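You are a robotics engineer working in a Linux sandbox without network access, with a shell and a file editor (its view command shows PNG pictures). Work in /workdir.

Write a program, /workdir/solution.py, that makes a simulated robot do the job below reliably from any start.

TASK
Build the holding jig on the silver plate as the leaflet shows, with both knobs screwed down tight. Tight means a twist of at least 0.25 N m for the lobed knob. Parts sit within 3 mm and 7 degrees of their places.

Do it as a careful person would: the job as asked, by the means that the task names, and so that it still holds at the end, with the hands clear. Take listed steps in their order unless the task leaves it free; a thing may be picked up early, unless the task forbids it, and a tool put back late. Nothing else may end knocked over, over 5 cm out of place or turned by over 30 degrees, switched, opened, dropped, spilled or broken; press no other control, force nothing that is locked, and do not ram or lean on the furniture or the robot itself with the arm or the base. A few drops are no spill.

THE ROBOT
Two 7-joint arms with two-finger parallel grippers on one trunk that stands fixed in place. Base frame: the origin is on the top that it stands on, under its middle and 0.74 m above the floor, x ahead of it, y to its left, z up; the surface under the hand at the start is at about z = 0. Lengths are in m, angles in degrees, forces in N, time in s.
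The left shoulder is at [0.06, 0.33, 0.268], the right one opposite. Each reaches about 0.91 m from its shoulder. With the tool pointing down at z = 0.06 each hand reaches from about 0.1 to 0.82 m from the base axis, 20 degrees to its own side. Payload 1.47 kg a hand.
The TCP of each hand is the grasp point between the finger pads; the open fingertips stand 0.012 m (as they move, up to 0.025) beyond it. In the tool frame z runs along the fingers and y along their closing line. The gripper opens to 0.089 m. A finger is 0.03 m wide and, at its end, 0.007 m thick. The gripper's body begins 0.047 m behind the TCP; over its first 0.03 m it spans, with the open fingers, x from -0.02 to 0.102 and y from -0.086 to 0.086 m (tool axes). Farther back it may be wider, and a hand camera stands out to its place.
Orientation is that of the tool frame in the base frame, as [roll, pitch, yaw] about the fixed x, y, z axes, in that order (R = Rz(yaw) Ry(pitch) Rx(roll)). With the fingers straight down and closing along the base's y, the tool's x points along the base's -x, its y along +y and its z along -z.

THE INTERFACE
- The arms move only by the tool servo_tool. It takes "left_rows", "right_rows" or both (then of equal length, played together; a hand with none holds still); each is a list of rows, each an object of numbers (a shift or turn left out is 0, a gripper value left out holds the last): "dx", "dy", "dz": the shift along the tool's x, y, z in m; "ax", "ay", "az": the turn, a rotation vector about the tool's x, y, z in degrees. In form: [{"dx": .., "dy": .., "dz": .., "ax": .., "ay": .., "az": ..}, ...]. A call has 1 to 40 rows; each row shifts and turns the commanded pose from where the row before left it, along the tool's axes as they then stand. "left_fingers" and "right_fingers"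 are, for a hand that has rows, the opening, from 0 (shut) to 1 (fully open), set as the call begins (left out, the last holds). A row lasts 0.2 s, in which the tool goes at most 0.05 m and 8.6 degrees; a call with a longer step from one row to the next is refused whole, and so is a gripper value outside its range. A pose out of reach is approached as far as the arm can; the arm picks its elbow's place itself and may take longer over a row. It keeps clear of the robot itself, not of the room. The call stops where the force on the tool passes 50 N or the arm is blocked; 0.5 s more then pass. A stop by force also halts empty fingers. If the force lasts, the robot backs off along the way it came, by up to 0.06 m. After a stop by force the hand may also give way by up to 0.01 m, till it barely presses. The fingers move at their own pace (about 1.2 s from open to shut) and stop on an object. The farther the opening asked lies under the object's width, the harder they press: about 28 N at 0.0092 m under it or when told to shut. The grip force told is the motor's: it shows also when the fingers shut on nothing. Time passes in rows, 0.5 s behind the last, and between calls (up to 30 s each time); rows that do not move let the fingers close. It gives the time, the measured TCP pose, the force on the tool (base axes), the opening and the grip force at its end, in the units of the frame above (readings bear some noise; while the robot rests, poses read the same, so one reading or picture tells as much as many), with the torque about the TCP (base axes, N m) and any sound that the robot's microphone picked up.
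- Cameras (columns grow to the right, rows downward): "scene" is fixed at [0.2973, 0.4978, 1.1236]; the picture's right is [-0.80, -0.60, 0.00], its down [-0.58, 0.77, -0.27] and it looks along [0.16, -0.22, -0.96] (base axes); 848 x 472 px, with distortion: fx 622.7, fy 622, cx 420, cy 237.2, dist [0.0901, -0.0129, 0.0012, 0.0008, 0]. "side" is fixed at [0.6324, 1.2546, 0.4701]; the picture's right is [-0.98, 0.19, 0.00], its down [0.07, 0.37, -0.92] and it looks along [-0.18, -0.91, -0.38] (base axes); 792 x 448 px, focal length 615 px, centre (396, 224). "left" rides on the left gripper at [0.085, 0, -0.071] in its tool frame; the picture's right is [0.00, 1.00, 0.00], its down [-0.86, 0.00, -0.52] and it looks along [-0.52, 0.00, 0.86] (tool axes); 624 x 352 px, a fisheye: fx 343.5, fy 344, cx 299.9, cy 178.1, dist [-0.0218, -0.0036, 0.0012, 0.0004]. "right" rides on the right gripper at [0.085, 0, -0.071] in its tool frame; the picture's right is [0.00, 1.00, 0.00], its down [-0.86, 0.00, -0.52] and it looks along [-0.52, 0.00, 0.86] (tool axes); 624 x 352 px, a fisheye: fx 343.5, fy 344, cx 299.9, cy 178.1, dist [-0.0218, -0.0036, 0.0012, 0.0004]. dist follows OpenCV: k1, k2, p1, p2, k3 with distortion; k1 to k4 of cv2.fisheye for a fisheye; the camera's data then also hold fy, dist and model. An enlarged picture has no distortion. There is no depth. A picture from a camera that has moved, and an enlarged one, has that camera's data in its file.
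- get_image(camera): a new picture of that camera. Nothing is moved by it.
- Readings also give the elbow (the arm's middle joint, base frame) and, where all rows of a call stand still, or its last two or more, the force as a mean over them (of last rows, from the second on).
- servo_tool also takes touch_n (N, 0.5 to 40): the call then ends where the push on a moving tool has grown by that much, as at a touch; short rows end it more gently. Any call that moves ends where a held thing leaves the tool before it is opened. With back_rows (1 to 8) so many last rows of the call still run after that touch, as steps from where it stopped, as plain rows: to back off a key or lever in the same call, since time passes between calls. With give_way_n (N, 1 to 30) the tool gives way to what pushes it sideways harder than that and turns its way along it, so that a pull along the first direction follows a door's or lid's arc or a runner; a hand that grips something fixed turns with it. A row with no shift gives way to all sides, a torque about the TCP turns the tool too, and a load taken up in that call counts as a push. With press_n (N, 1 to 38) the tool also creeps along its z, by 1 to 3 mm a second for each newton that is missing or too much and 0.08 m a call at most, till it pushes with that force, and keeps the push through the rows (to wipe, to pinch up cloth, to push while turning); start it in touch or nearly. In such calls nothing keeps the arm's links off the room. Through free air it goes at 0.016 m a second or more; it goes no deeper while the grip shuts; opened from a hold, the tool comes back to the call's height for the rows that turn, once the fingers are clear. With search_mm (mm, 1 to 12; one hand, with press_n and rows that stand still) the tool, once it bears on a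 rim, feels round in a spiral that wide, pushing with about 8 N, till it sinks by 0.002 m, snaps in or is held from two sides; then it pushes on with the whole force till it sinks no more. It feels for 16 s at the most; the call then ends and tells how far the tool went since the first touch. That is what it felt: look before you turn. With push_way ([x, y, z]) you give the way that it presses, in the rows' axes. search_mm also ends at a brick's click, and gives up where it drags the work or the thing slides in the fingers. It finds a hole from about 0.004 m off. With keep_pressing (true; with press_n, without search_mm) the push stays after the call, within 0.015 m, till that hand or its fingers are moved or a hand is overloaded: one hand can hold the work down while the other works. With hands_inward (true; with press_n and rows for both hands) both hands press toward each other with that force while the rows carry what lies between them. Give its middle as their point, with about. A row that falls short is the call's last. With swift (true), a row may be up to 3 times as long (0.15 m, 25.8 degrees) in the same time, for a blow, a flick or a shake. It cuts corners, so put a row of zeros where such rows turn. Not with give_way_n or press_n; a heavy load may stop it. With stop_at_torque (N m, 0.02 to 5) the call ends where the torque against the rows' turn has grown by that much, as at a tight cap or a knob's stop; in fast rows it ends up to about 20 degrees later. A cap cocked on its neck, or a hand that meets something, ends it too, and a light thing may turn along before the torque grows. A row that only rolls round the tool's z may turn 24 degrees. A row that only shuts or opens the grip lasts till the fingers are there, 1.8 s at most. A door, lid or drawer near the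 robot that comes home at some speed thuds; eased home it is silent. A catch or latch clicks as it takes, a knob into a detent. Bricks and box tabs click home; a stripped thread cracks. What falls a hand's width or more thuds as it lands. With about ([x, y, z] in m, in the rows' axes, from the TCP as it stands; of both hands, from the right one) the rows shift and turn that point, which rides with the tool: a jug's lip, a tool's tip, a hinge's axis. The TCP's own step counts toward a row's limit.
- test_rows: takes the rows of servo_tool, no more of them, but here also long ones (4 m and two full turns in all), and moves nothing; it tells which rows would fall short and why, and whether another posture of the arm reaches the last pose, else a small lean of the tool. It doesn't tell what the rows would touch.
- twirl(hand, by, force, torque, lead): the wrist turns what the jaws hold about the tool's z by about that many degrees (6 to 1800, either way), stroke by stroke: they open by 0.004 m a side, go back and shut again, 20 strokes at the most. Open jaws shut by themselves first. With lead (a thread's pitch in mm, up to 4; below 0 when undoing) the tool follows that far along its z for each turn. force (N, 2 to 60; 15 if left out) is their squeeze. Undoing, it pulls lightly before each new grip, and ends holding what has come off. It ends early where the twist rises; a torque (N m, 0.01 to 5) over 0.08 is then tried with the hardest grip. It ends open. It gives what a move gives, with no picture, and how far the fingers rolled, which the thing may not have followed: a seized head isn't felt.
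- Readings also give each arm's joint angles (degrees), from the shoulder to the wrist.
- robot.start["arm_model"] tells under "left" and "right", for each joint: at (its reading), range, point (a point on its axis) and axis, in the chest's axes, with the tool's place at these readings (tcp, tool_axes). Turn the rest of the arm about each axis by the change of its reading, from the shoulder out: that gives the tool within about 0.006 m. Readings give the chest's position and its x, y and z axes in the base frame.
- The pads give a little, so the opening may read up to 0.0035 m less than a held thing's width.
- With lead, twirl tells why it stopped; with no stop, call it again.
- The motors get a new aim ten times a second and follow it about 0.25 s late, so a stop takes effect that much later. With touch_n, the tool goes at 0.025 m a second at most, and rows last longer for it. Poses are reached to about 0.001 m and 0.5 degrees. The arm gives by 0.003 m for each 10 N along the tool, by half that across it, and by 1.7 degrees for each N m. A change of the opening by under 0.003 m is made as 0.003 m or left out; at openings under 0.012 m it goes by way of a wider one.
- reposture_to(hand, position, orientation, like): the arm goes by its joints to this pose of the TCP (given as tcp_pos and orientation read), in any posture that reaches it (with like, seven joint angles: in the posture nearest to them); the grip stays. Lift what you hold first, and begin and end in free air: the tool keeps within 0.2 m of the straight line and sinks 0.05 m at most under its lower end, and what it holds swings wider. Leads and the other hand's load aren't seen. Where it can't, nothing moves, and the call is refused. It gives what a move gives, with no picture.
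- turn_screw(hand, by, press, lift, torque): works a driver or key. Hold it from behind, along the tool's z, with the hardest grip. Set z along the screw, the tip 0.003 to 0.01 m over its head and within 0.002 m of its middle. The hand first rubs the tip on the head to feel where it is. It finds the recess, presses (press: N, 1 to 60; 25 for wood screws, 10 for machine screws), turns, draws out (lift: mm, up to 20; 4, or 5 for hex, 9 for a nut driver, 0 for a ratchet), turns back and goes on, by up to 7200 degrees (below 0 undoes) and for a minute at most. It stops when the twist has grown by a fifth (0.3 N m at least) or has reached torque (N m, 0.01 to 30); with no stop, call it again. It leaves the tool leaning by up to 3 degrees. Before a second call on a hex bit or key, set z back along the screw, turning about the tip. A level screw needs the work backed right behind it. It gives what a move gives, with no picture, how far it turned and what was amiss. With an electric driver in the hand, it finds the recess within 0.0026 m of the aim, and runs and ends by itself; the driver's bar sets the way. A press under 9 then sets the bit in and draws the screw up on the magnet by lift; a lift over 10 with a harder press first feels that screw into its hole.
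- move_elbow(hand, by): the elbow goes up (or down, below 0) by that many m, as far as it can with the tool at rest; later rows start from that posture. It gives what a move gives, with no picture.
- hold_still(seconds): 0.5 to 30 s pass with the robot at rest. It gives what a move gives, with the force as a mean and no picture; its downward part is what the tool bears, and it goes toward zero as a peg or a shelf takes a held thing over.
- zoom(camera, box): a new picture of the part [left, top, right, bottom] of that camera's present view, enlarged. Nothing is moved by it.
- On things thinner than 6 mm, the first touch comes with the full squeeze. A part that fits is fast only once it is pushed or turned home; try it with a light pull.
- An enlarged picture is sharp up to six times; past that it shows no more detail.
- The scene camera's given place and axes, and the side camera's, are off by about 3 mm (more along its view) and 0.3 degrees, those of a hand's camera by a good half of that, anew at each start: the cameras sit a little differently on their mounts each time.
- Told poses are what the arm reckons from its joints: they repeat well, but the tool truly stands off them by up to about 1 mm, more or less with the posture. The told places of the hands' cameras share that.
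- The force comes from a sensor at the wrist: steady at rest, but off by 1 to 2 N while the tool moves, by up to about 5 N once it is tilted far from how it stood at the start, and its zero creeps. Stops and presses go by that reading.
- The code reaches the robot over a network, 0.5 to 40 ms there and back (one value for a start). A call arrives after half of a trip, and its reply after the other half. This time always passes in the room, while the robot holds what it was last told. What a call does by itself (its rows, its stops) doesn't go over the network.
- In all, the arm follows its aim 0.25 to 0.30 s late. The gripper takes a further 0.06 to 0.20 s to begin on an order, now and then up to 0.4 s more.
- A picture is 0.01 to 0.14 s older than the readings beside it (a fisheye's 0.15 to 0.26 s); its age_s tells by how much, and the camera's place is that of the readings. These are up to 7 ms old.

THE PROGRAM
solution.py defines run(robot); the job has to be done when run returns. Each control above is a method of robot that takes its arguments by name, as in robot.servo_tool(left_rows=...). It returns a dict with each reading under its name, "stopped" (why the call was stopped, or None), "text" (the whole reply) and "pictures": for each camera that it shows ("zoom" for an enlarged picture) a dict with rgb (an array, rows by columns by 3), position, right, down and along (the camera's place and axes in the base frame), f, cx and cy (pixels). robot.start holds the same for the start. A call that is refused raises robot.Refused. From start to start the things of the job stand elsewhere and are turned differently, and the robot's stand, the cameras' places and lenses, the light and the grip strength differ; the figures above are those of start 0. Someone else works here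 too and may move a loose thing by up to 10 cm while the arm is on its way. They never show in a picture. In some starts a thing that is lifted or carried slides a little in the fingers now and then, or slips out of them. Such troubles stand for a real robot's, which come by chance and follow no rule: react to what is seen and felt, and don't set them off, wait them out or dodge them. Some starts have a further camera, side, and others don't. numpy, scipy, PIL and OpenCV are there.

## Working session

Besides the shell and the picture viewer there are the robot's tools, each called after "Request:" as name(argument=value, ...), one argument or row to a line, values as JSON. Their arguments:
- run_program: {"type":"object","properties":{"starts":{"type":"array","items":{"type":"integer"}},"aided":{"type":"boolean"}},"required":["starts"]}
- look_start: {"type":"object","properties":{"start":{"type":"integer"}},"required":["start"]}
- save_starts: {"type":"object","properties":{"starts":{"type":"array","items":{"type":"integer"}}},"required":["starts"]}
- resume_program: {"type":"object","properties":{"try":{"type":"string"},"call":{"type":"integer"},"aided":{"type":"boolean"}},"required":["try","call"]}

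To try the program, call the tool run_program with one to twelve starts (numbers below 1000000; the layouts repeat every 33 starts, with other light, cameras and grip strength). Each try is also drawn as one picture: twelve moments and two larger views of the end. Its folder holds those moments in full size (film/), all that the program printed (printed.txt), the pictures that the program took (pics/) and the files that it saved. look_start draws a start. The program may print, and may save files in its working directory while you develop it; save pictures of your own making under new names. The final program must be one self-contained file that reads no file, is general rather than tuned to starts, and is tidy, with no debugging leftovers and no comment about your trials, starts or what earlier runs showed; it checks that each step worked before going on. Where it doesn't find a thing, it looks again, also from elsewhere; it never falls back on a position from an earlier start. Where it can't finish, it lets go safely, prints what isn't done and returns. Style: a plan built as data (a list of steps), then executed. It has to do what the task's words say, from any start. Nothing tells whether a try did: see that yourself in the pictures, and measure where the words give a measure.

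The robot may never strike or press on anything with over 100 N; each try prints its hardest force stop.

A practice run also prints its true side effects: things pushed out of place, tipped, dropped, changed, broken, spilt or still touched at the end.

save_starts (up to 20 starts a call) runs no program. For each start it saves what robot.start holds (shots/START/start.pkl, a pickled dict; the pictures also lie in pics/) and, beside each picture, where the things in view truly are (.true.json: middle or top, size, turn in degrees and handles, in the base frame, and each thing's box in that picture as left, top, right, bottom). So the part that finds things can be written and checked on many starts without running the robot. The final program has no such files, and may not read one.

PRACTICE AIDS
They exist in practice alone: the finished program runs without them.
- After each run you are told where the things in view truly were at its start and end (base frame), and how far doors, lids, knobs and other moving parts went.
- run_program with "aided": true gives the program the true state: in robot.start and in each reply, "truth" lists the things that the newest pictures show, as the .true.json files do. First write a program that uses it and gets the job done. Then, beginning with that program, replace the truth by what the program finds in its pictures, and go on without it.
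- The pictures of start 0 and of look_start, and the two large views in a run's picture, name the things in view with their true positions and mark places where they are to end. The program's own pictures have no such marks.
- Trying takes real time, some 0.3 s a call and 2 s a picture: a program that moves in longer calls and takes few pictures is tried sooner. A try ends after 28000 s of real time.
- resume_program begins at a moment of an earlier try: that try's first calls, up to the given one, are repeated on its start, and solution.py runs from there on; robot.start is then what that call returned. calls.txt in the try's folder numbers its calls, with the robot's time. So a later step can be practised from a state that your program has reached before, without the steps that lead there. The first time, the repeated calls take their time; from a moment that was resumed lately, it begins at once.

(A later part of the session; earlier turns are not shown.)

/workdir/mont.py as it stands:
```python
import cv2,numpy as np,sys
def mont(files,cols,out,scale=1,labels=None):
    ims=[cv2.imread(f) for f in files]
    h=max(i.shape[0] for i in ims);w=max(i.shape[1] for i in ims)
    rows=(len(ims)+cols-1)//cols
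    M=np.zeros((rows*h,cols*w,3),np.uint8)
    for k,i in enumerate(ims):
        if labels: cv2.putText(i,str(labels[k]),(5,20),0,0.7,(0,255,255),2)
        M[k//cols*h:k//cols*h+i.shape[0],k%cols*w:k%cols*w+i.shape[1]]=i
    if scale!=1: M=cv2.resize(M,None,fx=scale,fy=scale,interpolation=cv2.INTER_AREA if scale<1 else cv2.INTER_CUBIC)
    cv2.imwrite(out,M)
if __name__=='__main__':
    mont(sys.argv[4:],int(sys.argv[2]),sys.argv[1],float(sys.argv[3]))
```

Request:
run_program(
  starts=[33,34,35,36,37,38,40,44,46,49,51,52],
  aided=true,
)

```text
start 33: the program ran to its end; ended at 115 s after 52 calls; force stops 0; side effects: none; picture: runs/008_start33/film.png
truly, at the start (base frame, m): jig plate middle [0.454, 0.338, 0.06], turned -135.0 degrees; riser block middle [0.687, 0.341, 0.021], turned 110.0 degrees; load cell middle [0.725, 0.416, 0.016], turned -133.0 degrees; rest pad middle [0.567, 0.542, 0.029], turned -137.0 degrees; probe holder middle [0.831, 0.449, 0.017], turned 58.0 degrees; touch probe middle [0.635, 0.518, 0.041], turned -137.0 degrees; stop post middle [0.591, 0.477, 0.047], turned -137.0 degrees; clamp tower middle [0.783, 0.566, 0.057], turned -137.0 degrees; clamp arm middle [0.744, 0.619, 0.032], turned -137.0 degrees; brass washer middle [0.696, 0.662, 0.032], turned -137.0 degrees; riser block middle [0.263, -0.071, 0.021], turned 138.0 degrees; load cell middle [0.362, 0.018, 0.016], turned -37.0 degrees; rest pad middle [0.121, 0.115, 0.029], turned -138.0 degrees; probe holder middle [0.305, -0.063, 0.017], turned 6.0 degrees; touch probe middle [0.188, 0.09, 0.041], turned -138.0 degrees; stop post middle [0.144, 0.05, 0.047], turned -138.0 degrees
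truly, at the end (base frame, m): jig plate middle [0.454, 0.338, 0.06], turned -135.0 degrees; riser block middle [0.687, 0.341, 0.021], turned 110.0 degrees; load cell middle [0.725, 0.416, 0.016], turned -133.0 degrees; rest pad middle [0.567, 0.542, 0.029], turned -137.0 degrees; probe holder middle [0.831, 0.449, 0.017], turned 58.0 degrees; touch probe middle [0.635, 0.518, 0.041], turned -137.0 degrees; stop post middle [0.591, 0.477, 0.047], turned -137.0 degrees; clamp tower middle [0.783, 0.566, 0.057], turned -137.0 degrees; clamp arm middle [0.744, 0.619, 0.032], turned -137.0 degrees; brass washer middle [0.696, 0.662, 0.032], turned -137.0 degrees; riser block middle [0.263, -0.071, 0.021], turned 138.0 degrees; load cell middle [0.362, 0.018, 0.016], turned -37.0 degrees; rest pad middle [0.121, 0.115, 0.029], turned -138.0 degrees; probe holder middle [0.305, -0.063, 0.017], turned 6.0 degrees; touch probe middle [0.188, 0.09, 0.041], turned -138.0 degrees; stop post middle [0.144, 0.05, 0.047], turned -138.0 degrees
10 9 115.4

start 34: the program ran to its end; ended at 114 s after 58 calls; force stops 4, the hardest at 74 N; side effects: none; picture: runs/008_start34/film.png
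truly, at the start (base frame, m): jig plate middle [0.454, 0.338, 0.06], turned -135.0 degrees; riser block middle [0.8, 0.45, 0.021], turned 41.0 degrees; load cell middle [0.677, 0.554, 0.029], turned -135.0 degrees; rest pad middle [0.564, 0.531, 0.029], turned -135.0 degrees; probe holder middle [0.695, 0.401, 0.017], turned 136.0 degrees; touch probe middle [0.632, 0.509, 0.041], turned -135.0 degrees; stop post middle [0.59, 0.467, 0.047], turned -135.0 degrees; clamp tower middle [0.779, 0.562, 0.057], turned -135.0 degrees; clamp arm middle [0.737, 0.614, 0.032], turned -135.0 degrees; brass washer middle [0.688, 0.655, 0.032], turned -135.0 degrees; riser block middle [0.349, 0.046, 0.021], turned -38.0 degrees; load cell middle [0.25, 0.127, 0.029], turned -135.0 degrees; rest pad middle [0.136, 0.104, 0.029], turned -135.0 degrees; probe holder middle [0.262, -0.025, 0.024], turned -179.0 degrees; touch probe middle [0.205, 0.082, 0.041], turned -135.0 degrees; stop post middle [0.163, 0.04, 0.047], turned -135.0 degrees
truly, at the end (base frame, m): jig plate middle [0.454, 0.338, 0.06], turned -135.0 degrees; riser block middle [0.8, 0.45, 0.021], turned 41.0 degrees; load cell middle [0.677, 0.554, 0.029], turned -135.0 degrees; rest pad middle [0.564, 0.531, 0.029], turned -135.0 degrees; probe holder middle [0.695, 0.401, 0.017], turned 136.0 degrees; touch probe middle [0.632, 0.509, 0.041], turned -135.0 degrees; stop post middle [0.59, 0.467, 0.047], turned -135.0 degrees; clamp tower middle [0.779, 0.562, 0.057], turned -135.0 degrees; clamp arm middle [0.737, 0.614, 0.032], turned -135.0 degrees; brass washer middle [0.688, 0.655, 0.032], turned -135.0 degrees; riser block middle [0.349, 0.046, 0.021], turned -38.0 degrees; load cell middle [0.25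, 0.127, 0.029], turned -135.0 degrees; rest pad middle [0.136, 0.104, 0.029], turned -135.0 degrees; probe holder middle [0.262, -0.025, 0.024], turned -179.0 degrees; touch probe middle [0.205, 0.082, 0.041], turned -135.0 degrees; stop post middle [0.163, 0.04, 0.047], turned -135.0 degrees
13 11 113.6

start 35: the program ran to its end; ended at 106 s after 52 calls; force stops 4, the hardest at 60 N; side effects: none; picture: runs/008_start35/film.png
truly, at the start (base frame, m): jig plate middle [0.454, 0.338, 0.06], turned -135.0 degrees; riser block middle [0.677, 0.339, 0.021], turned 67.0 degrees; load cell middle [0.742, 0.443, 0.016], turned -46.0 degrees; rest pad middle [0.564, 0.531, 0.029], turned -135.0 degrees; probe holder middle [0.861, 0.481, 0.017], turned 90.0 degrees; touch probe middle [0.632, 0.509, 0.041], turned -135.0 degrees; stop post middle [0.59, 0.467, 0.047], turned -135.0 degrees; clamp tower middle [0.779, 0.562, 0.057], turned -135.0 degrees; clamp arm middle [0.737, 0.614, 0.032], turned -135.0 degrees; brass washer middle [0.688, 0.655, 0.032], turned -135.0 degrees; riser block middle [0.296, -0.041, 0.021], turned 122.0 degrees; load cell middle [0.25, 0.127, 0.029], turned -135.0 degrees; rest pad middle [0.136, 0.104, 0.029], turned -135.0 degrees; probe holder middle [0.344, 0.057, 0.023], turned -136.0 degrees; touch probe middle [0.205, 0.082, 0.041], turned -135.0 degrees; stop post middle [0.163, 0.04, 0.047], turned -135.0 degrees
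truly, at the end (base frame, m): jig plate middle [0.454, 0.338, 0.06], turned -135.0 degrees; riser block middle [0.677, 0.339, 0.021], turned 67.0 degrees; load cell middle [0.742, 0.443, 0.016], turned -46.0 degrees; rest pad middle [0.564, 0.531, 0.029], turned -135.0 degrees; probe holder middle [0.861, 0.481, 0.017], turned 90.0 degrees; touch probe middle [0.632, 0.509, 0.041], turned -135.0 degrees; stop post middle [0.59, 0.467, 0.047], turned -135.0 degrees; clamp tower middle [0.779, 0.562, 0.057], turned -135.0 degrees; clamp arm middle [0.737, 0.614, 0.032], turned -135.0 degrees; brass washer middle [0.688, 0.655, 0.032], turned -135.0 degrees; riser block middle [0.296, -0.041, 0.021], turned 122.0 degrees; load cell middle [0.25, 0.127, 0.029], turned -135.0 degrees; rest pad middle [0.136, 0.104, 0.029], turned -135.0 degrees; probe holder middle [0.344, 0.057, 0.023], turned -136.0 degrees; touch probe middle [0.205, 0.082, 0.041], turned -135.0 degrees; stop post middle [0.163, 0.04, 0.047], turned -135.0 degrees
12 9 106.4

start 36: the program ran to its end; ended at 114 s after 56 calls; force stops 1, the hardest at 62 N; side effects: none; picture: runs/008_start36/film.png
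truly, at the start (base frame, m): jig plate middle [0.427, 0.375, 0.06], turned 136.0 degrees; riser block middle [0.676, 0.358, 0.021], turned -36.0 degrees; load cell middle [0.676, 0.562, 0.029], turned -130.0 degrees; rest pad middle [0.565, 0.529, 0.029], turned -130.0 degrees; probe holder middle [0.73, 0.446, 0.017], turned -123.0 degrees; touch probe middle [0.636, 0.513, 0.041], turned -130.0 degrees; stop post middle [0.597, 0.467, 0.047], turned -130.0 degrees; clamp tower middle [0.776, 0.58, 0.057], turned -130.0 degrees; clamp arm middle [0.73, 0.628, 0.032], turned -130.0 degrees; brass washer middle [0.677, 0.664, 0.032], turned -130.0 degrees; riser block middle [0.23, -0.087, 0.021], turned -44.0 degrees; load cell middle [0.373, 0.022, 0.016], turned -96.0 degrees; rest pad middle [0.124, 0.101, 0.029], turned -131.0 degrees; probe holder middle [0.312, -0.008, 0.017], turned 164.0 degrees; touch probe middle [0.194, 0.084, 0.041], turned -131.0 degrees; stop post middle [0.155, 0.039, 0.047], turned -131.0 degrees
truly, at the end (base frame, m): jig plate middle [0.427, 0.375, 0.06], turned 136.0 degrees; riser block middle [0.676, 0.358, 0.021], turned -36.0 degrees; load cell middle [0.676, 0.562, 0.029], turned -130.0 degrees; rest pad middle [0.565, 0.529, 0.029], turned -130.0 degrees; probe holder middle [0.73, 0.446, 0.017], turned -123.0 degrees; touch probe middle [0.636, 0.513, 0.041], turned -130.0 degrees; stop post middle [0.597, 0.467, 0.047], turned -130.0 degrees; clamp tower middle [0.776, 0.58, 0.057], turned -130.0 degrees; clamp arm middle [0.73, 0.628, 0.032], turned -130.0 degrees; brass washer middle [0.677, 0.664, 0.032], turned -130.0 degrees; riser block middle [0.23, -0.087, 0.021], turned -44.0 degrees; load cell middle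 [0.373, 0.022, 0.016], turned -96.0 degrees; rest pad middle [0.124, 0.101, 0.029], turned -131.0 degrees; probe holder middle [0.312, -0.008, 0.017], turned 164.0 degrees; touch probe middle [0.194, 0.084, 0.041], turned -131.0 degrees; stop post middle [0.155, 0.039, 0.047], turned -131.0 degrees
12 10 113.7

start 37: the program ran to its end; ended at 97 s after 53 calls; force stops 0; side effects: none; picture: runs/008_start37/film.png
truly, at the start (base frame, m): jig plate middle [0.419, 0.303, 0.06], turned -135.0 degrees; riser block middle [0.7, 0.354, 0.021], turned 155.0 degrees; load cell middle [0.643, 0.506, 0.029], turned -136.0 degrees; rest pad middle [0.53, 0.486, 0.029], turned -136.0 degrees; probe holder middle [0.68, 0.451, 0.037], turned -136.0 degrees; touch probe middle [0.598, 0.463, 0.041], turned -136.0 degrees; stop post middle [0.555, 0.421, 0.047], turned -136.0 degrees; clamp tower middle [0.745, 0.513, 0.057], turned -136.0 degrees; clamp arm middle [0.705, 0.565, 0.032], turned -136.0 degrees; brass washer middle [0.657, 0.608, 0.032], turned -136.0 degrees; riser block middle [0.255, -0.059, 0.021], turned 55.0 degrees; load cell middle [0.214, 0.091, 0.029], turned -135.0 degrees; rest pad middle [0.101, 0.069, 0.029], turned -135.0 degrees; probe holder middle [0.28, -0.02, 0.024], turned -79.0 degrees; touch probe middle [0.17, 0.047, 0.041], turned -135.0 degrees; stop post middle [0.127, 0.004, 0.047], turned -135.0 degrees
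truly, at the end (base frame, m): jig plate middle [0.419, 0.303, 0.06], turned -135.0 degrees; riser block middle [0.7, 0.354, 0.021], turned 155.0 degrees; load cell middle [0.643, 0.506, 0.029], turned -136.0 degrees; rest pad middle [0.53, 0.486, 0.029], turned -136.0 degrees; probe holder middle [0.68, 0.451, 0.037], turned -136.0 degrees; touch probe middle [0.598, 0.463, 0.041], turned -136.0 degrees; stop post middle [0.555, 0.421, 0.047], turned -136.0 degrees; clamp tower middle [0.745, 0.513, 0.057], turned -136.0 degrees; clamp arm middle [0.705, 0.565, 0.032], turned -136.0 degrees; brass washer middle [0.657, 0.608, 0.032], turned -136.0 degrees; riser block middle [0.255, -0.059, 0.021], turned 55.0 degrees; load cell middle [0.214, 0.091, 0.029], turned -135.0 degrees; rest pad middle [0.101, 0.069, 0.029], turned -135.0 degrees; probe holder middle [0.28, -0.02, 0.024], turned -79.0 degrees; touch probe middle [0.17, 0.047, 0.041], turned -135.0 degrees; stop post middle [0.127, 0.004, 0.047], turned -135.0 degrees
14 9 97.4

start 38: the program ran to its end; ended at 97 s after 48 calls; force stops 0; side effects: none; picture: runs/008_start38/film.png
truly, at the start (base frame, m): jig plate middle [0.433, 0.364, 0.06], turned -55.0 degrees; riser block middle [0.718, 0.375, 0.021], turned -27.0 degrees; load cell middle [0.68, 0.577, 0.029], turned -128.0 degrees; rest pad middle [0.571, 0.541, 0.029], turned -128.0 degrees; probe holder middle [0.755, 0.405, 0.017], turned -27.0 degrees; touch probe middle [0.642, 0.527, 0.041], turned -128.0 degrees; stop post middle [0.605, 0.48, 0.047], turned -128.0 degrees; clamp tower middle [0.781, 0.598, 0.057], turned -128.0 degrees; clamp arm middle [0.733, 0.644, 0.032], turned -128.0 degrees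; brass washer middle [0.679, 0.679, 0.032], turned -128.0 degrees; riser block middle [0.269, -0.031, 0.021], turned 28.0 degrees; load cell middle [0.327, 0.003, 0.016], turned 145.0 degrees; rest pad middle [0.089, 0.137, 0.029], turned -145.0 degrees; probe holder middle [0.403, 0.079, 0.017], turned 161.0 degrees; touch probe middle [0.153, 0.104, 0.041], turned -145.0 degrees; stop post middle [0.104, 0.069, 0.047], turned -145.0 degrees
truly, at the end (base frame, m): jig plate middle [0.433, 0.364, 0.06], turned -55.0 degrees; riser block middle [0.718, 0.375, 0.021], turned -27.0 degrees; load cell middle [0.68, 0.577, 0.029], turned -128.0 degrees; rest pad middle [0.571, 0.541, 0.029], turned -128.0 degrees; probe holder middle [0.755, 0.405, 0.017], turned -27.0 degrees; touch probe middle [0.642, 0.527, 0.041], turned -128.0 degrees; stop post middle [0.605, 0.48, 0.047], turned -128.0 degrees; clamp tower middle [0.781, 0.598, 0.057], turned -128.0 degrees; clamp arm middle [0.733, 0.644, 0.032], turned -128.0 degrees; brass washer middle [0.679, 0.679, 0.032], turned -128.0 degrees; riser block middle [0.269, -0.031, 0.021], turned 28.0 degrees; load cell middle [0.327, 0.003, 0.016], turned 145.0 degrees; rest pad middle [0.089, 0.137, 0.029], turned -145.0 degrees; probe holder middle [0.403, 0.079, 0.017], turned 161.0 degrees; touch probe middle [0.153, 0.104, 0.041], turned -145.0 degrees; stop post middle [0.104, 0.069, 0.047], turned -145.0 degrees
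13 8 97.0

start 40: the program ran to its end; ended at 113 s after 52 calls; force stops 4, the hardest at 64 N; side effects: none; picture: runs/008_start40/film.png
truly, at the start (base frame, m): jig plate middle [0.489, 0.373, 0.06], turned -135.0 degrees; riser block middle [0.795, 0.463, 0.021], turned 12.0 degrees; load cell middle [0.711, 0.602, 0.029], turned -136.0 degrees; rest pad middle [0.597, 0.582, 0.029], turned -136.0 degrees; probe holder middle [0.712, 0.448, 0.024], turned -133.0 degrees; touch probe middle [0.665, 0.559, 0.041], turned -136.0 degrees; stop post middle [0.622, 0.517, 0.047], turned -136.0 degrees; clamp tower middle [0.813, 0.608, 0.057], turned -136.0 degrees; clamp arm middle [0.773, 0.661, 0.032], turned -136.0 degrees; brass washer middle [0.725, 0.704, 0.032], turned -136.0 degrees; riser block middle [0.341, 0.018, 0.021], turned 106.0 degrees; load cell middle [0.274, -0.045, 0.016], turned 156.0 degrees; rest pad middle [0.129, 0.191, 0.029], turned -152.0 degrees; probe holder middle [0.452, 0.095, 0.017], turned 110.0 degrees; touch probe middle [0.188, 0.15, 0.041], turned -152.0 degrees; stop post middle [0.135, 0.122, 0.047], turned -152.0 degrees
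truly, at the end (base frame, m): jig plate middle [0.489, 0.373, 0.06], turned -135.0 degrees; riser block middle [0.795, 0.463, 0.021], turned 12.0 degrees; load cell middle [0.711, 0.602, 0.029], turned -136.0 degrees; rest pad middle [0.597, 0.582, 0.029], turned -136.0 degrees; probe holder middle [0.712, 0.448, 0.024], turned -133.0 degrees; touch probe middle [0.665, 0.559, 0.041], turned -136.0 degrees; stop post middle [0.622, 0.517, 0.047], turned -136.0 degrees; clamp tower middle [0.813, 0.608, 0.057], turned -136.0 degrees; clamp arm middle [0.773, 0.661, 0.032], turned -136.0 degrees; brass washer middle [0.725, 0.704, 0.032], turned -136.0 degrees; riser block middle [0.341, 0.018, 0.021], turned 106.0 degrees; load cell middle [0.274, -0.045, 0.016], turned 156.0 degrees; rest pad middle [0.129, 0.191, 0.029], turned -152.0 degrees; probe holder middle [0.452, 0.095, 0.017], turned 110.0 degrees; touch probe middle [0.188, 0.15, 0.041], turned -152.0 degrees; stop post middle [0.135, 0.122, 0.047], turned -152.0 degrees
12 9 112.8

start 44: the program ran to its end; ended at 102 s after 49 calls; force stops 0; side effects: none; picture: runs/008_start44/film.png
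truly, at the start (base frame, m): jig plate middle [0.454, 0.338, 0.06], turned -135.0 degrees; riser block middle [0.713, 0.405, 0.021], turned -125.0 degrees; load cell middle [0.662, 0.566, 0.029], turned -128.0 degrees; rest pad middle [0.552, 0.531, 0.029], turned -128.0 degrees; probe holder middle [0.806, 0.431, 0.017], turned 34.0 degrees; touch probe middle [0.623, 0.517, 0.041], turned -128.0 degrees; stop post middle [0.585, 0.47, 0.047], turned -128.0 degrees; clamp tower middle [0.762, 0.587, 0.057], turned -128.0 degrees; clamp arm middle [0.715, 0.633, 0.032], turned -128.0 degrees; brass washer middle [0.661, 0.669, 0.032], turned -128.0 degrees; riser block middle [0.257, -0.052, 0.021], turned 103.0 degrees; load cell middle [0.25, 0.127, 0.029], turned -135.0 degrees; rest pad middle [0.136, 0.104, 0.029], turned -135.0 degrees; probe holder middle [0.345, 0.06, 0.024], turned -147.0 degrees; touch probe middle [0.205, 0.082, 0.041], turned -135.0 degrees; stop post middle [0.163, 0.04, 0.047], turned -135.0 degrees
truly, at the end (base frame, m): jig plate middle [0.454, 0.338, 0.06], turned -135.0 degrees; riser block middle [0.713, 0.405, 0.021], turned -125.0 degrees; load cell middle [0.662, 0.566, 0.029], turned -128.0 degrees; rest pad middle [0.552, 0.531, 0.029], turned -128.0 degrees; probe holder middle [0.806, 0.431, 0.017], turned 34.0 degrees; touch probe middle [0.623, 0.517, 0.041], turned -128.0 degrees; stop post middle [0.585, 0.47, 0.047], turned -128.0 degrees; clamp tower middle [0.762, 0.587, 0.057], turned -128.0 degrees; clamp arm middle [0.715, 0.633, 0.032], turned -128.0 degrees; brass washer middle [0.661, 0.669, 0.032], turned -128.0 degrees; riser block middle [0.257, -0.052, 0.021], turned 103.0 degrees; load cell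 middle [0.25, 0.127, 0.029], turned -135.0 degrees; rest pad middle [0.136, 0.104, 0.029], turned -135.0 degrees; probe holder middle [0.345, 0.06, 0.024], turned -147.0 degrees; touch probe middle [0.205, 0.082, 0.041], turned -135.0 degrees; stop post middle [0.163, 0.04, 0.047], turned -135.0 degrees
13 9 102.2

start 46: the program ran to its end; ended at 114 s after 54 calls; force stops 4, the hardest at 69 N; side effects: none; picture: runs/008_start46/film.png
truly, at the start (base frame, m): jig plate middle [0.501, 0.33, 0.06], turned 140.0 degrees; riser block middle [0.678, 0.452, 0.032], turned -127.0 degrees; load cell middle [0.794, 0.439, 0.016], turned -19.0 degrees; rest pad middle [0.579, 0.533, 0.029], turned -127.0 degrees; probe holder middle [0.732, 0.521, 0.037], turned -127.0 degrees; touch probe middle [0.65, 0.52, 0.041], turned -127.0 degrees; stop post middle [0.613, 0.472, 0.047], turned -127.0 degrees; clamp tower middle [0.788, 0.592, 0.057], turned -127.0 degrees; clamp arm middle [0.74, 0.638, 0.032], turned -127.0 degrees; brass washer middle [0.686, 0.672, 0.032], turned -127.0 degrees; riser block middle [0.235, -0.069, 0.021], turned -136.0 degrees; load cell middle [0.234, 0.142, 0.029], turned -138.0 degrees; rest pad middle [0.12, 0.125, 0.029], turned -138.0 degrees; probe holder middle [0.379, -0.017, 0.017], turned 4.0 degrees; touch probe middle [0.187, 0.1, 0.041], turned -138.0 degrees; stop post middle [0.143, 0.059, 0.047], turned -138.0 degrees
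truly, at the end (base frame, m): jig plate middle [0.501, 0.33, 0.06], turned 140.0 degrees; riser block middle [0.678, 0.452, 0.032], turned -127.0 degrees; load cell middle [0.794, 0.439, 0.016], turned -19.0 degrees; rest pad middle [0.579, 0.533, 0.029], turned -127.0 degrees; probe holder middle [0.732, 0.521, 0.037], turned -127.0 degrees; touch probe middle [0.65, 0.52, 0.041], turned -127.0 degrees; stop post middle [0.613, 0.472, 0.047], turned -127.0 degrees; clamp tower middle [0.788, 0.592, 0.057], turned -127.0 degrees; clamp arm middle [0.74, 0.638, 0.032], turned -127.0 degrees; brass washer middle [0.686, 0.672, 0.032], turned -127.0 degrees; riser block middle [0.235, -0.069, 0.021], turned -136.0 degrees; load cell middle [0.234, 0.142, 0.029], turned -138.0 degrees; rest pad middle [0.12, 0.125, 0.029], turned -138.0 degrees; probe holder middle [0.379, -0.017, 0.017], turned 4.0 degrees; touch probe middle [0.187, 0.1, 0.041], turned -138.0 degrees; stop post middle [0.143, 0.059, 0.047], turned -138.0 degrees
13 9 114.2

start 49: the program ran to its end; ended at 133 s after 62 calls; force stops 5, the hardest at 68 N; side effects: none; picture: runs/008_start49/film.png
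truly, at the start (base frame, m): jig plate middle [0.454, 0.338, 0.06], turned -135.0 degrees; riser block middle [0.802, 0.46, 0.021], turned 32.0 degrees; load cell middle [0.68, 0.571, 0.029], turned -138.0 degrees; rest pad middle [0.566, 0.554, 0.029], turned -138.0 degrees; probe holder middle [0.634, 0.348, 0.017], turned -59.0 degrees; touch probe middle [0.633, 0.529, 0.041], turned -138.0 degrees; stop post middle [0.588, 0.489, 0.047], turned -138.0 degrees; clamp tower middle [0.782, 0.573, 0.057], turned -138.0 degrees; clamp arm middle [0.744, 0.628, 0.032], turned -138.0 degrees; brass washer middle [0.697, 0.672, 0.032], turned -138.0 degrees; riser block middle [0.274, -0.059, 0.021], turned -109.0 degrees; load cell middle [0.358, 0.01, 0.016], turned -120.0 degrees; rest pad middle [0.112, 0.133, 0.029], turned -142.0 degrees; probe holder middle [0.258, 0.084, 0.037], turned -142.0 degrees; touch probe middle [0.177, 0.103, 0.041], turned -142.0 degrees; stop post middle [0.13, 0.066, 0.047], turned -142.0 degrees
truly, at the end (base frame, m): jig plate middle [0.454, 0.338, 0.06], turned -135.0 degrees; riser block middle [0.802, 0.46, 0.021], turned 32.0 degrees; load cell middle [0.68, 0.571, 0.029], turned -138.0 degrees; rest pad middle [0.566, 0.554, 0.029], turned -138.0 degrees; probe holder middle [0.634, 0.348, 0.017], turned -59.0 degrees; touch probe middle [0.633, 0.529, 0.041], turned -138.0 degrees; stop post middle [0.588, 0.489, 0.047], turned -138.0 degrees; clamp tower middle [0.782, 0.573, 0.057], turned -138.0 degrees; clamp arm middle [0.744, 0.628, 0.032], turned -138.0 degrees; brass washer middle [0.697, 0.672, 0.032], turned -138.0 degrees; riser block middle [0.274, -0.059, 0.021], turned -109.0 degrees; load cell middle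 [0.358, 0.01, 0.016], turned -120.0 degrees; rest pad middle [0.112, 0.133, 0.029], turned -142.0 degrees; probe holder middle [0.258, 0.084, 0.037], turned -142.0 degrees; touch probe middle [0.177, 0.103, 0.041], turned -142.0 degrees; stop post middle [0.13, 0.066, 0.047], turned -142.0 degrees
11 11 133.3

start 51: the program ran to its end; ended at 97 s after 46 calls; force stops 0; side effects: none; picture: runs/008_start51/film.png
truly, at the start (base frame, m): jig plate middle [0.454, 0.338, 0.06], turned -135.0 degrees; riser block middle [0.668, 0.455, 0.032], turned -132.0 degrees; load cell middle [0.764, 0.431, 0.016], turned 64.0 degrees; rest pad middle [0.575, 0.544, 0.029], turned -132.0 degrees; probe holder middle [0.761, 0.478, 0.017], turned -88.0 degrees; touch probe middle [0.645, 0.525, 0.041], turned -132.0 degrees; stop post middle [0.605, 0.481, 0.047], turned -132.0 degrees; clamp tower middle [0.788, 0.586, 0.057], turned -132.0 degrees; clamp arm middle [0.744, 0.636, 0.032], turned -132.0 degrees; brass washer middle [0.693, 0.675, 0.032], turned -132.0 degrees; riser block middle [0.364, 0.047, 0.021], turned -125.0 degrees; load cell middle [0.253, -0.074, 0.016], turned 116.0 degrees; rest pad middle [0.136, 0.104, 0.029], turned -135.0 degrees; probe holder middle [0.297, -0.043, 0.017], turned -58.0 degrees; touch probe middle [0.205, 0.082, 0.041], turned -135.0 degrees; stop post middle [0.163, 0.04, 0.047], turned -135.0 degrees
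truly, at the end (base frame, m): jig plate middle [0.454, 0.338, 0.06], turned -135.0 degrees; riser block middle [0.668, 0.455, 0.032], turned -132.0 degrees; load cell middle [0.764, 0.431, 0.016], turned 64.0 degrees; rest pad middle [0.575, 0.544, 0.029], turned -132.0 degrees; probe holder middle [0.761, 0.478, 0.017], turned -88.0 degrees; touch probe middle [0.645, 0.525, 0.041], turned -132.0 degrees; stop post middle [0.605, 0.481, 0.047], turned -132.0 degrees; clamp tower middle [0.788, 0.586, 0.057], turned -132.0 degrees; clamp arm middle [0.744, 0.636, 0.032], turned -132.0 degrees; brass washer middle [0.693, 0.675, 0.032], turned -132.0 degrees; riser block middle [0.364, 0.047, 0.021], turned -125.0 degrees; load cell middle [0.253, -0.074, 0.016], turned 116.0 degrees; rest pad middle [0.136, 0.104, 0.029], turned -135.0 degrees; probe holder middle [0.297, -0.043, 0.017], turned -58.0 degrees; touch probe middle [0.205, 0.082, 0.041], turned -135.0 degrees; stop post middle [0.163, 0.04, 0.047], turned -135.0 degrees
13 8 97.4

start 52: the program ran to its end; ended at 108 s after 50 calls; force stops 0; side effects: none; picture: runs/008_start52/film.png
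truly, at the start (base frame, m): jig plate middle [0.454, 0.338, 0.06], turned -135.0 degrees; riser block middle [0.766, 0.412, 0.021], turned 122.0 degrees; load cell middle [0.699, 0.379, 0.016], turned 178.0 degrees; rest pad middle [0.56, 0.551, 0.029], turned -135.0 degrees; probe holder middle [0.804, 0.533, 0.017], turned -169.0 degrees; touch probe middle [0.628, 0.529, 0.041], turned -135.0 degrees; stop post middle [0.585, 0.487, 0.047], turned -135.0 degrees; clamp tower middle [0.775, 0.581, 0.057], turned -135.0 degrees; clamp arm middle [0.734, 0.633, 0.032], turned -135.0 degrees; brass washer middle [0.685, 0.675, 0.032], turned -135.0 degrees; riser block middle [0.195, 0.008, 0.032], turned -138.0 degrees; load cell middle [0.251, -0.063, 0.016], turned 72.0 degrees; rest pad middle [0.113, 0.107, 0.029], turned -138.0 degrees; probe holder middle [0.384, -0.003, 0.017], turned 77.0 degrees; touch probe middle [0.18, 0.081, 0.041], turned -138.0 degrees; stop post middle [0.135, 0.041, 0.047], turned -138.0 degrees
truly, at the end (base frame, m): jig plate middle [0.454, 0.338, 0.06], turned -135.0 degrees; riser block middle [0.766, 0.412, 0.021], turned 122.0 degrees; load cell middle [0.699, 0.379, 0.016], turned 178.0 degrees; rest pad middle [0.56, 0.551, 0.029], turned -135.0 degrees; probe holder middle [0.804, 0.533, 0.017], turned -169.0 degrees; touch probe middle [0.628, 0.529, 0.041], turned -135.0 degrees; stop post middle [0.585, 0.487, 0.047], turned -135.0 degrees; clamp tower middle [0.775, 0.581, 0.057], turned -135.0 degrees; clamp arm middle [0.734, 0.633, 0.032], turned -135.0 degrees; brass washer middle [0.685, 0.675, 0.032], turned -135.0 degrees; riser block middle [0.195, 0.008, 0.032], turned -138.0 degrees; load cell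 middle [0.251, -0.063, 0.016], turned 72.0 degrees; rest pad middle [0.113, 0.107, 0.029], turned -138.0 degrees; probe holder middle [0.384, -0.003, 0.017], turned 77.0 degrees; touch probe middle [0.18, 0.081, 0.041], turned -138.0 degrees; stop post middle [0.135, 0.041, 0.047], turned -138.0 degrees
13 10 108.0
```

```bash
cd /workdir; grep -h -B1 "stopped\|blocked" runs/008_start*/moves.txt | cut -c1-260 | head -50; cat runs/008_start34/log.txt | cut -c1-150
```

```text
100.3 servo_tool {'left_rows': 13, 'left_fingers': 1.0} -> [0.6361, 0.5899, 0.1492] F[-0.2, -0.2, 0.0] M[0.02, -0.03, -0.01] gap88.9 q[-71, 55, 70, 86, -54, 71, 20] 
105.1 servo_tool {'left_rows': 33, 'left_fingers': 1.0} -> [0.5517, -0.1287, 0.322] F[0.4, 0.8, -1.0] M[-0.05, 0.05, -0.02] gap86.3 q[5, 50, 70, 58, -36, 83, 87] stopped in row 21 (left hand): the force on the tool passed its limit at 74 N (the readings are fr
106.1 servo_tool {'left_rows': 13, 'left_fingers': 1.0} -> [0.5476, -0.1352, 0.3209] F[-3.1, 4.1, 1.2] M[-0.41, -0.32, 0.02] gap88.9 q[2, 49, 70, 62, -35, 78, 91] stopped in row 3 (left hand): the force on the tool passed its limit at 64 N (the readings are fr
107.1 servo_tool {'left_rows': 13, 'left_fingers': 1.0} -> [0.541, -0.143, 0.3207] F[-0.7, 5.6, 2.2] M[-0.47, -0.09, 0.27] gap88.9 q[2, 48, 70, 64, -34, 76, 93] stopped in row 3 (left hand): the force on the tool passed its limit at 50 N (the readings are from
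108.1 servo_tool {'left_rows': 13, 'left_fingers': 1.0} -> [0.5345, -0.1502, 0.3197] F[-0.9, -0.5, -0.3] M[0.06, -0.05, 0.01] gap88.9 q[1, 47, 70, 67, -33, 73, 96] stopped in row 3 (left hand): the force on the tool passed its limit at 52 N (the readings are f
--
98.7 servo_tool {'left_rows': 11, 'left_fingers': 1.0} -> [0.7473, 0.4435, 0.128] F[-0.2, -0.3, 0.2] M[0.05, -0.03, 0.0] gap88.8 q[-38, 64, 62, 61, -58, 78, 59] 
103.1 servo_tool {'left_rows': 40, 'left_fingers': 1.0} -> [0.6296, -0.003, 0.3255] F[0.0, 1.0, 1.1] M[-0.11, -0.02, 0.0] gap88.8 q[7, 51, 67, 46, -56, 99, 8] stopped in row 18 (left hand): the force on the tool passed its limit at 60 N (the readings are from 
104.2 servo_tool {'left_rows': 33, 'left_fingers': 1.0} -> [0.6066, -0.0342, 0.3261] F[-0.7, -1.2, -0.4] M[0.14, -0.1, 0.02] gap88.8 q[4, 48, 69, 56, -53, 93, 6] stopped in row 4 (left hand): the force on the tool passed its limit at 50 N (the readings are fro
105.3 servo_tool {'left_rows': 32, 'left_fingers': 1.0} -> [0.6, -0.0457, 0.3288] F[-0.4, -0.5, -0.4] M[0.02, -0.04, 0.0] gap88.8 q[2, 46, 70, 59, -53, 90, 3] stopped in row 3 (left hand): the force on the tool passed its limit at 53 N (the readings are from a
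106.4 servo_tool {'left_rows': 33, 'left_fingers': 1.0} -> [0.5771, -0.0751, 0.3313] F[-0.9, -0.7, -0.9] M[0.08, -0.1, 0.03] gap88.8 q[3, 45, 71, 63, -52, 87, 0] stopped in row 3 (left hand): the force on the tool passed its limit at 50 N (the readings are fro
--
35.2 servo_tool {'left_rows': 17, 'left_fingers': 1.0} -> [0.2706, 0.1917, 0.2368] F[0.3, 0.3, -0.3] M[-0.03, 0.05, 0.01] gap88.8 q[-25, -66, 41, 150, 36, 89, 54] 
43.6 servo_tool {'left_rows': 40, 'left_fingers': 1.0} -> [0.1808, -0.2017, 0.3251] F[0.3, -0.1, -1.1] M[0.06, -0.03, 0.02] gap88.8 q[61, 10, 24, 92, -17, 75, -29] stopped in row 31 (right hand): the force on the tool passed its limit at 62 N (the readings are
--
104.7 servo_tool {'left_rows': 13, 'left_fingers': 1.0} -> [0.7148, 0.5964, 0.1499] F[-0.1, -0.3, 0.3] M[0.05, -0.01, 0.02] gap88.9 q[-33, 52, 22, 57, -22, 69, 33] 
109.1 servo_tool {'left_rows': 33, 'left_fingers': 1.0} -> [0.6632, -0.0336, 0.3255] F[-2.0, 0.8, 1.2] M[-0.05, -0.22, 0.03] gap87.8 q[13, 38, 29, 56, -13, 72, 104] stopped in row 19 (left hand): the force on the tool passed its limit at 64 N (the readings are
110.7 servo_tool {'left_rows': 15, 'left_fingers': 1.0} -> [0.6621, -0.0388, 0.3227] F[-0.1, 0.1, -0.2] M[0.04, -0.03, -0.01] gap87.5 q[0, 46, 59, 58, -37, 74, 116] stopped in row 3 (left hand): the force on the tool passed its limit at 50 N (the readings are 
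111.8 servo_tool {'left_rows': 16, 'left_fingers': 1.0} -> [0.659, -0.0499, 0.321] F[-2.2, 0.6, -0.9] M[-0.02, -0.16, 0.01] gap87.5 q[-2, 44, 58, 63, -35, 68, 123] stopped in row 3 (left hand): the force on the tool passed its limit at 58 N (the readings are f
112.8 servo_tool {'left_rows': 15, 'left_fingers': 1.0} -> [0.6532, -0.0579, 0.3197] F[-5.3, 2.4, -1.1] M[-0.06, -0.09, -0.04] gap87.1 q[-1, 43, 57, 64, -34, 66, 127] stopped in row 3 (left hand): the force on the tool passed its limit at 50 N (the readings ar
--
36.5 servo_tool {'left_rows': 22, 'left_fingers': 1.0} -> [0.2947, 0.1292, 0.2321] F[-0.1, 0.0, 0.1] M[-0.01, -0.01, 0.0] gap88.8 q[6, -38, 30, 146, 18, 69, 24] 
42.6 servo_tool {'left_rows': 40, 'left_fingers': 1.0} -> [0.2016, -0.1997, 0.3218] F[1.6, 0.3, -0.1] M[0.01, 0.16, -0.03] gap88.8 q[29, 15, 58, 92, -24, 76, -30] stopped in row 24 (right hand): the force on the tool passed its limit at 69 N (the readings are 
44.0 servo_tool {'left_rows': 28, 'left_fingers': 1.0} -> [0.2012, -0.2081, 0.3191] F[1.2, 0.9, 0.0] M[-0.1, 0.11, -0.02] gap88.8 q[27, 16, 60, 93, -24, 74, -38] stopped in row 4 (right hand): the force on the tool passed its limit at 58 N (the readings are fr
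45.2 servo_tool {'left_rows': 24, 'left_fingers': 1.0} -> [0.1945, -0.2224, 0.3186] F[0.8, 0.0, -0.2] M[0.02, 0.06, -0.01] gap88.8 q[28, 18, 60, 92, -25, 72, -40] stopped in row 4 (right hand): the force on the tool passed its limit at 52 N (the readings are f
46.3 servo_tool {'left_rows': 20, 'left_fingers': 1.0} -> [0.1918, -0.2442, 0.3225] F[1.2, -0.2, 1.2] M[0.09, 0.12, -0.01] gap88.8 q[33, 22, 59, 86, -28, 74, -38] stopped in row 3 (left hand): the force on the tool passed its limit at 68 N (the readings are fr
--
56.8 servo_tool {'left_rows': 36, 'left_fingers': 1.0} -> [0.7694, 0.3851, 0.1396] F[-0.1, 0.0, 0.3] M[0.0, -0.02, -0.02] gap88.8 q[-24, 56, 46, 64, -57, 71, -97] 
60.2 servo_tool {'left_rows': 40, 'left_fingers': 1.0} -> [0.6407, -0.0317, 0.3218] F[-5.4, 3.8, -0.8] M[-0.19, -0.36, -0.34] gap88.5 q[13, 46, 55, 51, -55, 90, -100] stopped in row 14 (left hand): the force on the tool passed its limit at 50 N (the readings a
61.2 servo_tool {'left_rows': 35, 'left_fingers': 1.0} -> [0.6317, -0.0452, 0.3288] F[-3.9, 3.1, 2.9] M[-0.41, -0.34, -0.22] gap81.2 q[12, 45, 55, 53, -53, 88, -96] stopped in row 3 (left hand): the force on the tool passed its limit at 50 N (the readings are 
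62.3 servo_tool {'left_rows': 37, 'left_fingers': 1.0} -> [0.6249, -0.0537, 0.3304] F[-1.2, 1.1, 0.9] M[-0.09, -0.1, -0.04] gap86.0 q[11, 43, 56, 57, -52, 85, -92] stopped in row 3 (left hand): the force on the tool passed its limit at 58 N (the readings are f
63.3 servo_tool {'left_rows': 27, 'left_fingers': 1.0} -> [0.6144, -0.0662, 0.3294] F[-0.6, -0.2, 1.1] M[0.04, -0.06, -0.02] gap85.1 q[10, 42, 55, 60, -50, 82, -84] stopped in row 3 (left hand): the force on the tool passed its limit at 50 N (the readings are 
--
124.3 servo_tool {'left_rows': 13, 'left_fingers': 1.0} -> [0.6321, 0.5077, 0.1452] F[0.4, -0.3, -0.2] M[0.04, 0.08, 0.0] gap88.8 q[-164, -45, 130, 80, 34, 78, -7] 
129.9 servo_tool {'left_rows': 40, 'left_fingers': 1.0} -> [0.3475, -0.1834, 0.3075] F[3.3, 0.3, 1.0] M[-0.05, 0.32, 0.11] gap88.8 q[-88, -23, 144, 80, 4, 78, -84] stopped in row 26 (right hand): the force on the tool passed its limit at 68 N (the readings are
8 #-1 locate [0.83, 0.4]
8 #-1 locate [0.36, 0.47]
8 #-1 locate [0.94, 0.72]
8 #-1 locate [0.47, 0.48]
8 #-1 locate [0.38, 0.54]
8 #-1 locate [0.39, 0.54]
8 #-1 locate [0.25, 0.25]
18 #0 calibrate -130 0.89
22 #1 calibrate -45 0.90
25 #2 calibrate 45 0.88
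28 #3 calibrate 130 0.79
28 #3 mount (0.30 -1.15 2.03) (0.11 0.16 0.05) rest 0.26 thing[453.3 338.6 60.0 y-135.2 t0.0]
31 #4 nest stop post[587.9 468.7 45.6 y-135.4 t0.0] 0.50
31 #4 nest riser block[649.7 439.2 29.8 y-135.3 t0.0] 0.23
31 #4 nest load cell[674.8 555.1 26.9 y-135.4 t0.0] 0.41
31 #4 nest rest pad[562.1 532.7 26.8 y-135.3 t0.0] 0.89
31 #4 nest probe holder[713.3 500.9 35.6 y-135.3 t0.0] 0.21
31 #4 nest touch probe[630.3 510.7 39.3 y-135.4 t0.0] 0.68
31 #4 nest clamp tower[776.4 563.4 54.9 y-133.9 t0.0] 0.68
31 #4 nest clamp arm[735.3 615.0 30.1 y-135.0 t0.0] 0.66
31 #4 nest brass washer[686.4 656.5 30.4 y-135.3 t0.0] 0.41
31 #4 nest lobed knob[629.9 600.1 31.1 y-134.9 t0.0] 0.29
36 #5 nest stop post[162.7 41.9 46.4 y-135.0 t0.1] 0.65
36 #5 nest riser block[225.3 12.4 30.8 y-45.6 t0.1] 0.20
36 #5 nest load cell[249.3 128.3 28.0 y-135.1 t0.1] 0.52
36 #5 nest rest pad[136.4 105.6 27.6 y-135.1 t0.1] 0.84
36 #5 nest probe holder[286.1 73.6 36.8 y-135.1 t0.1] 0.18
36 #5 nest touch probe[204.9 83.9 40.3 y-135.1 t0.1] 0.65
36 #5 nest clamp tower[350.5 136.9 56.3 y-135.2 t0.1] 0.64
36 #5 nest clamp arm[309.4 188.7 31.5 y-135.2 t0.1] 0.36
36 #5 nest brass washer[260.2 229.1 31.6 y-135.1 t0.1] 0.56
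36 #5 nest lobed knob[204.6 174.6 32.2 y-135.4 t0.1] 0.30
42 #7 site (261.57 -28.29 0.00)
47 #9 site (346.04 42.52 0.00)
54 #11 site (691.22 397.69 0.00)
68 #13 site (799.30 447.05 0.00)
87 #15 site (309.80 184.32 21.34)
92 #17 site (201.14 164.34 21.34)
100 #19 site (624.65 586.77 20.36)
```

```bash
cd /workdir && ls runs/008_start34/film runs/008_start34/pics | head -50; python mont.py v/a.png 2 1 runs/008_start34/film/$(ls runs/008_start34/film | tail -3 | head -1) start0/pics/000_side.png runs/008_start34/pics/$(ls runs/008_start34/pics | grep scene.png | tail -1) runs/008_start34/film/$(ls runs/008_start34/film | tail -1)
```

```text
runs/008_start34/film:
00_0s.png
01_8s.png
02_18s.png
03_31s.png
04_44s.png
05_51s.png
06_68s.png
07_73s.png
08_84s.png
09_97s.png
10_105s.png
11_114s.png

runs/008_start34/pics:
000_left.json
000_left.png
000_right.json
000_right.png
000_scene.json
000_scene.png
000_side.json
000_side.png
004_scene.json
004_scene.png
007_left.json
007_left.png
008_zoom.json
008_zoom.png
010_zoom.json
010_zoom.png
013_zoom.json
013_zoom.png
015_zoom.json
015_zoom.png
018_zoom.json
018_zoom.png
020_zoom.json
020_zoom.png
023_zoom.json
023_zoom.png
025_zoom.json
025_zoom.png
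028_zoom.json
028_zoom.png
030_zoom.json
030_zoom.png
033_zoom.json
033_zoom.png
035_zoom.json
```

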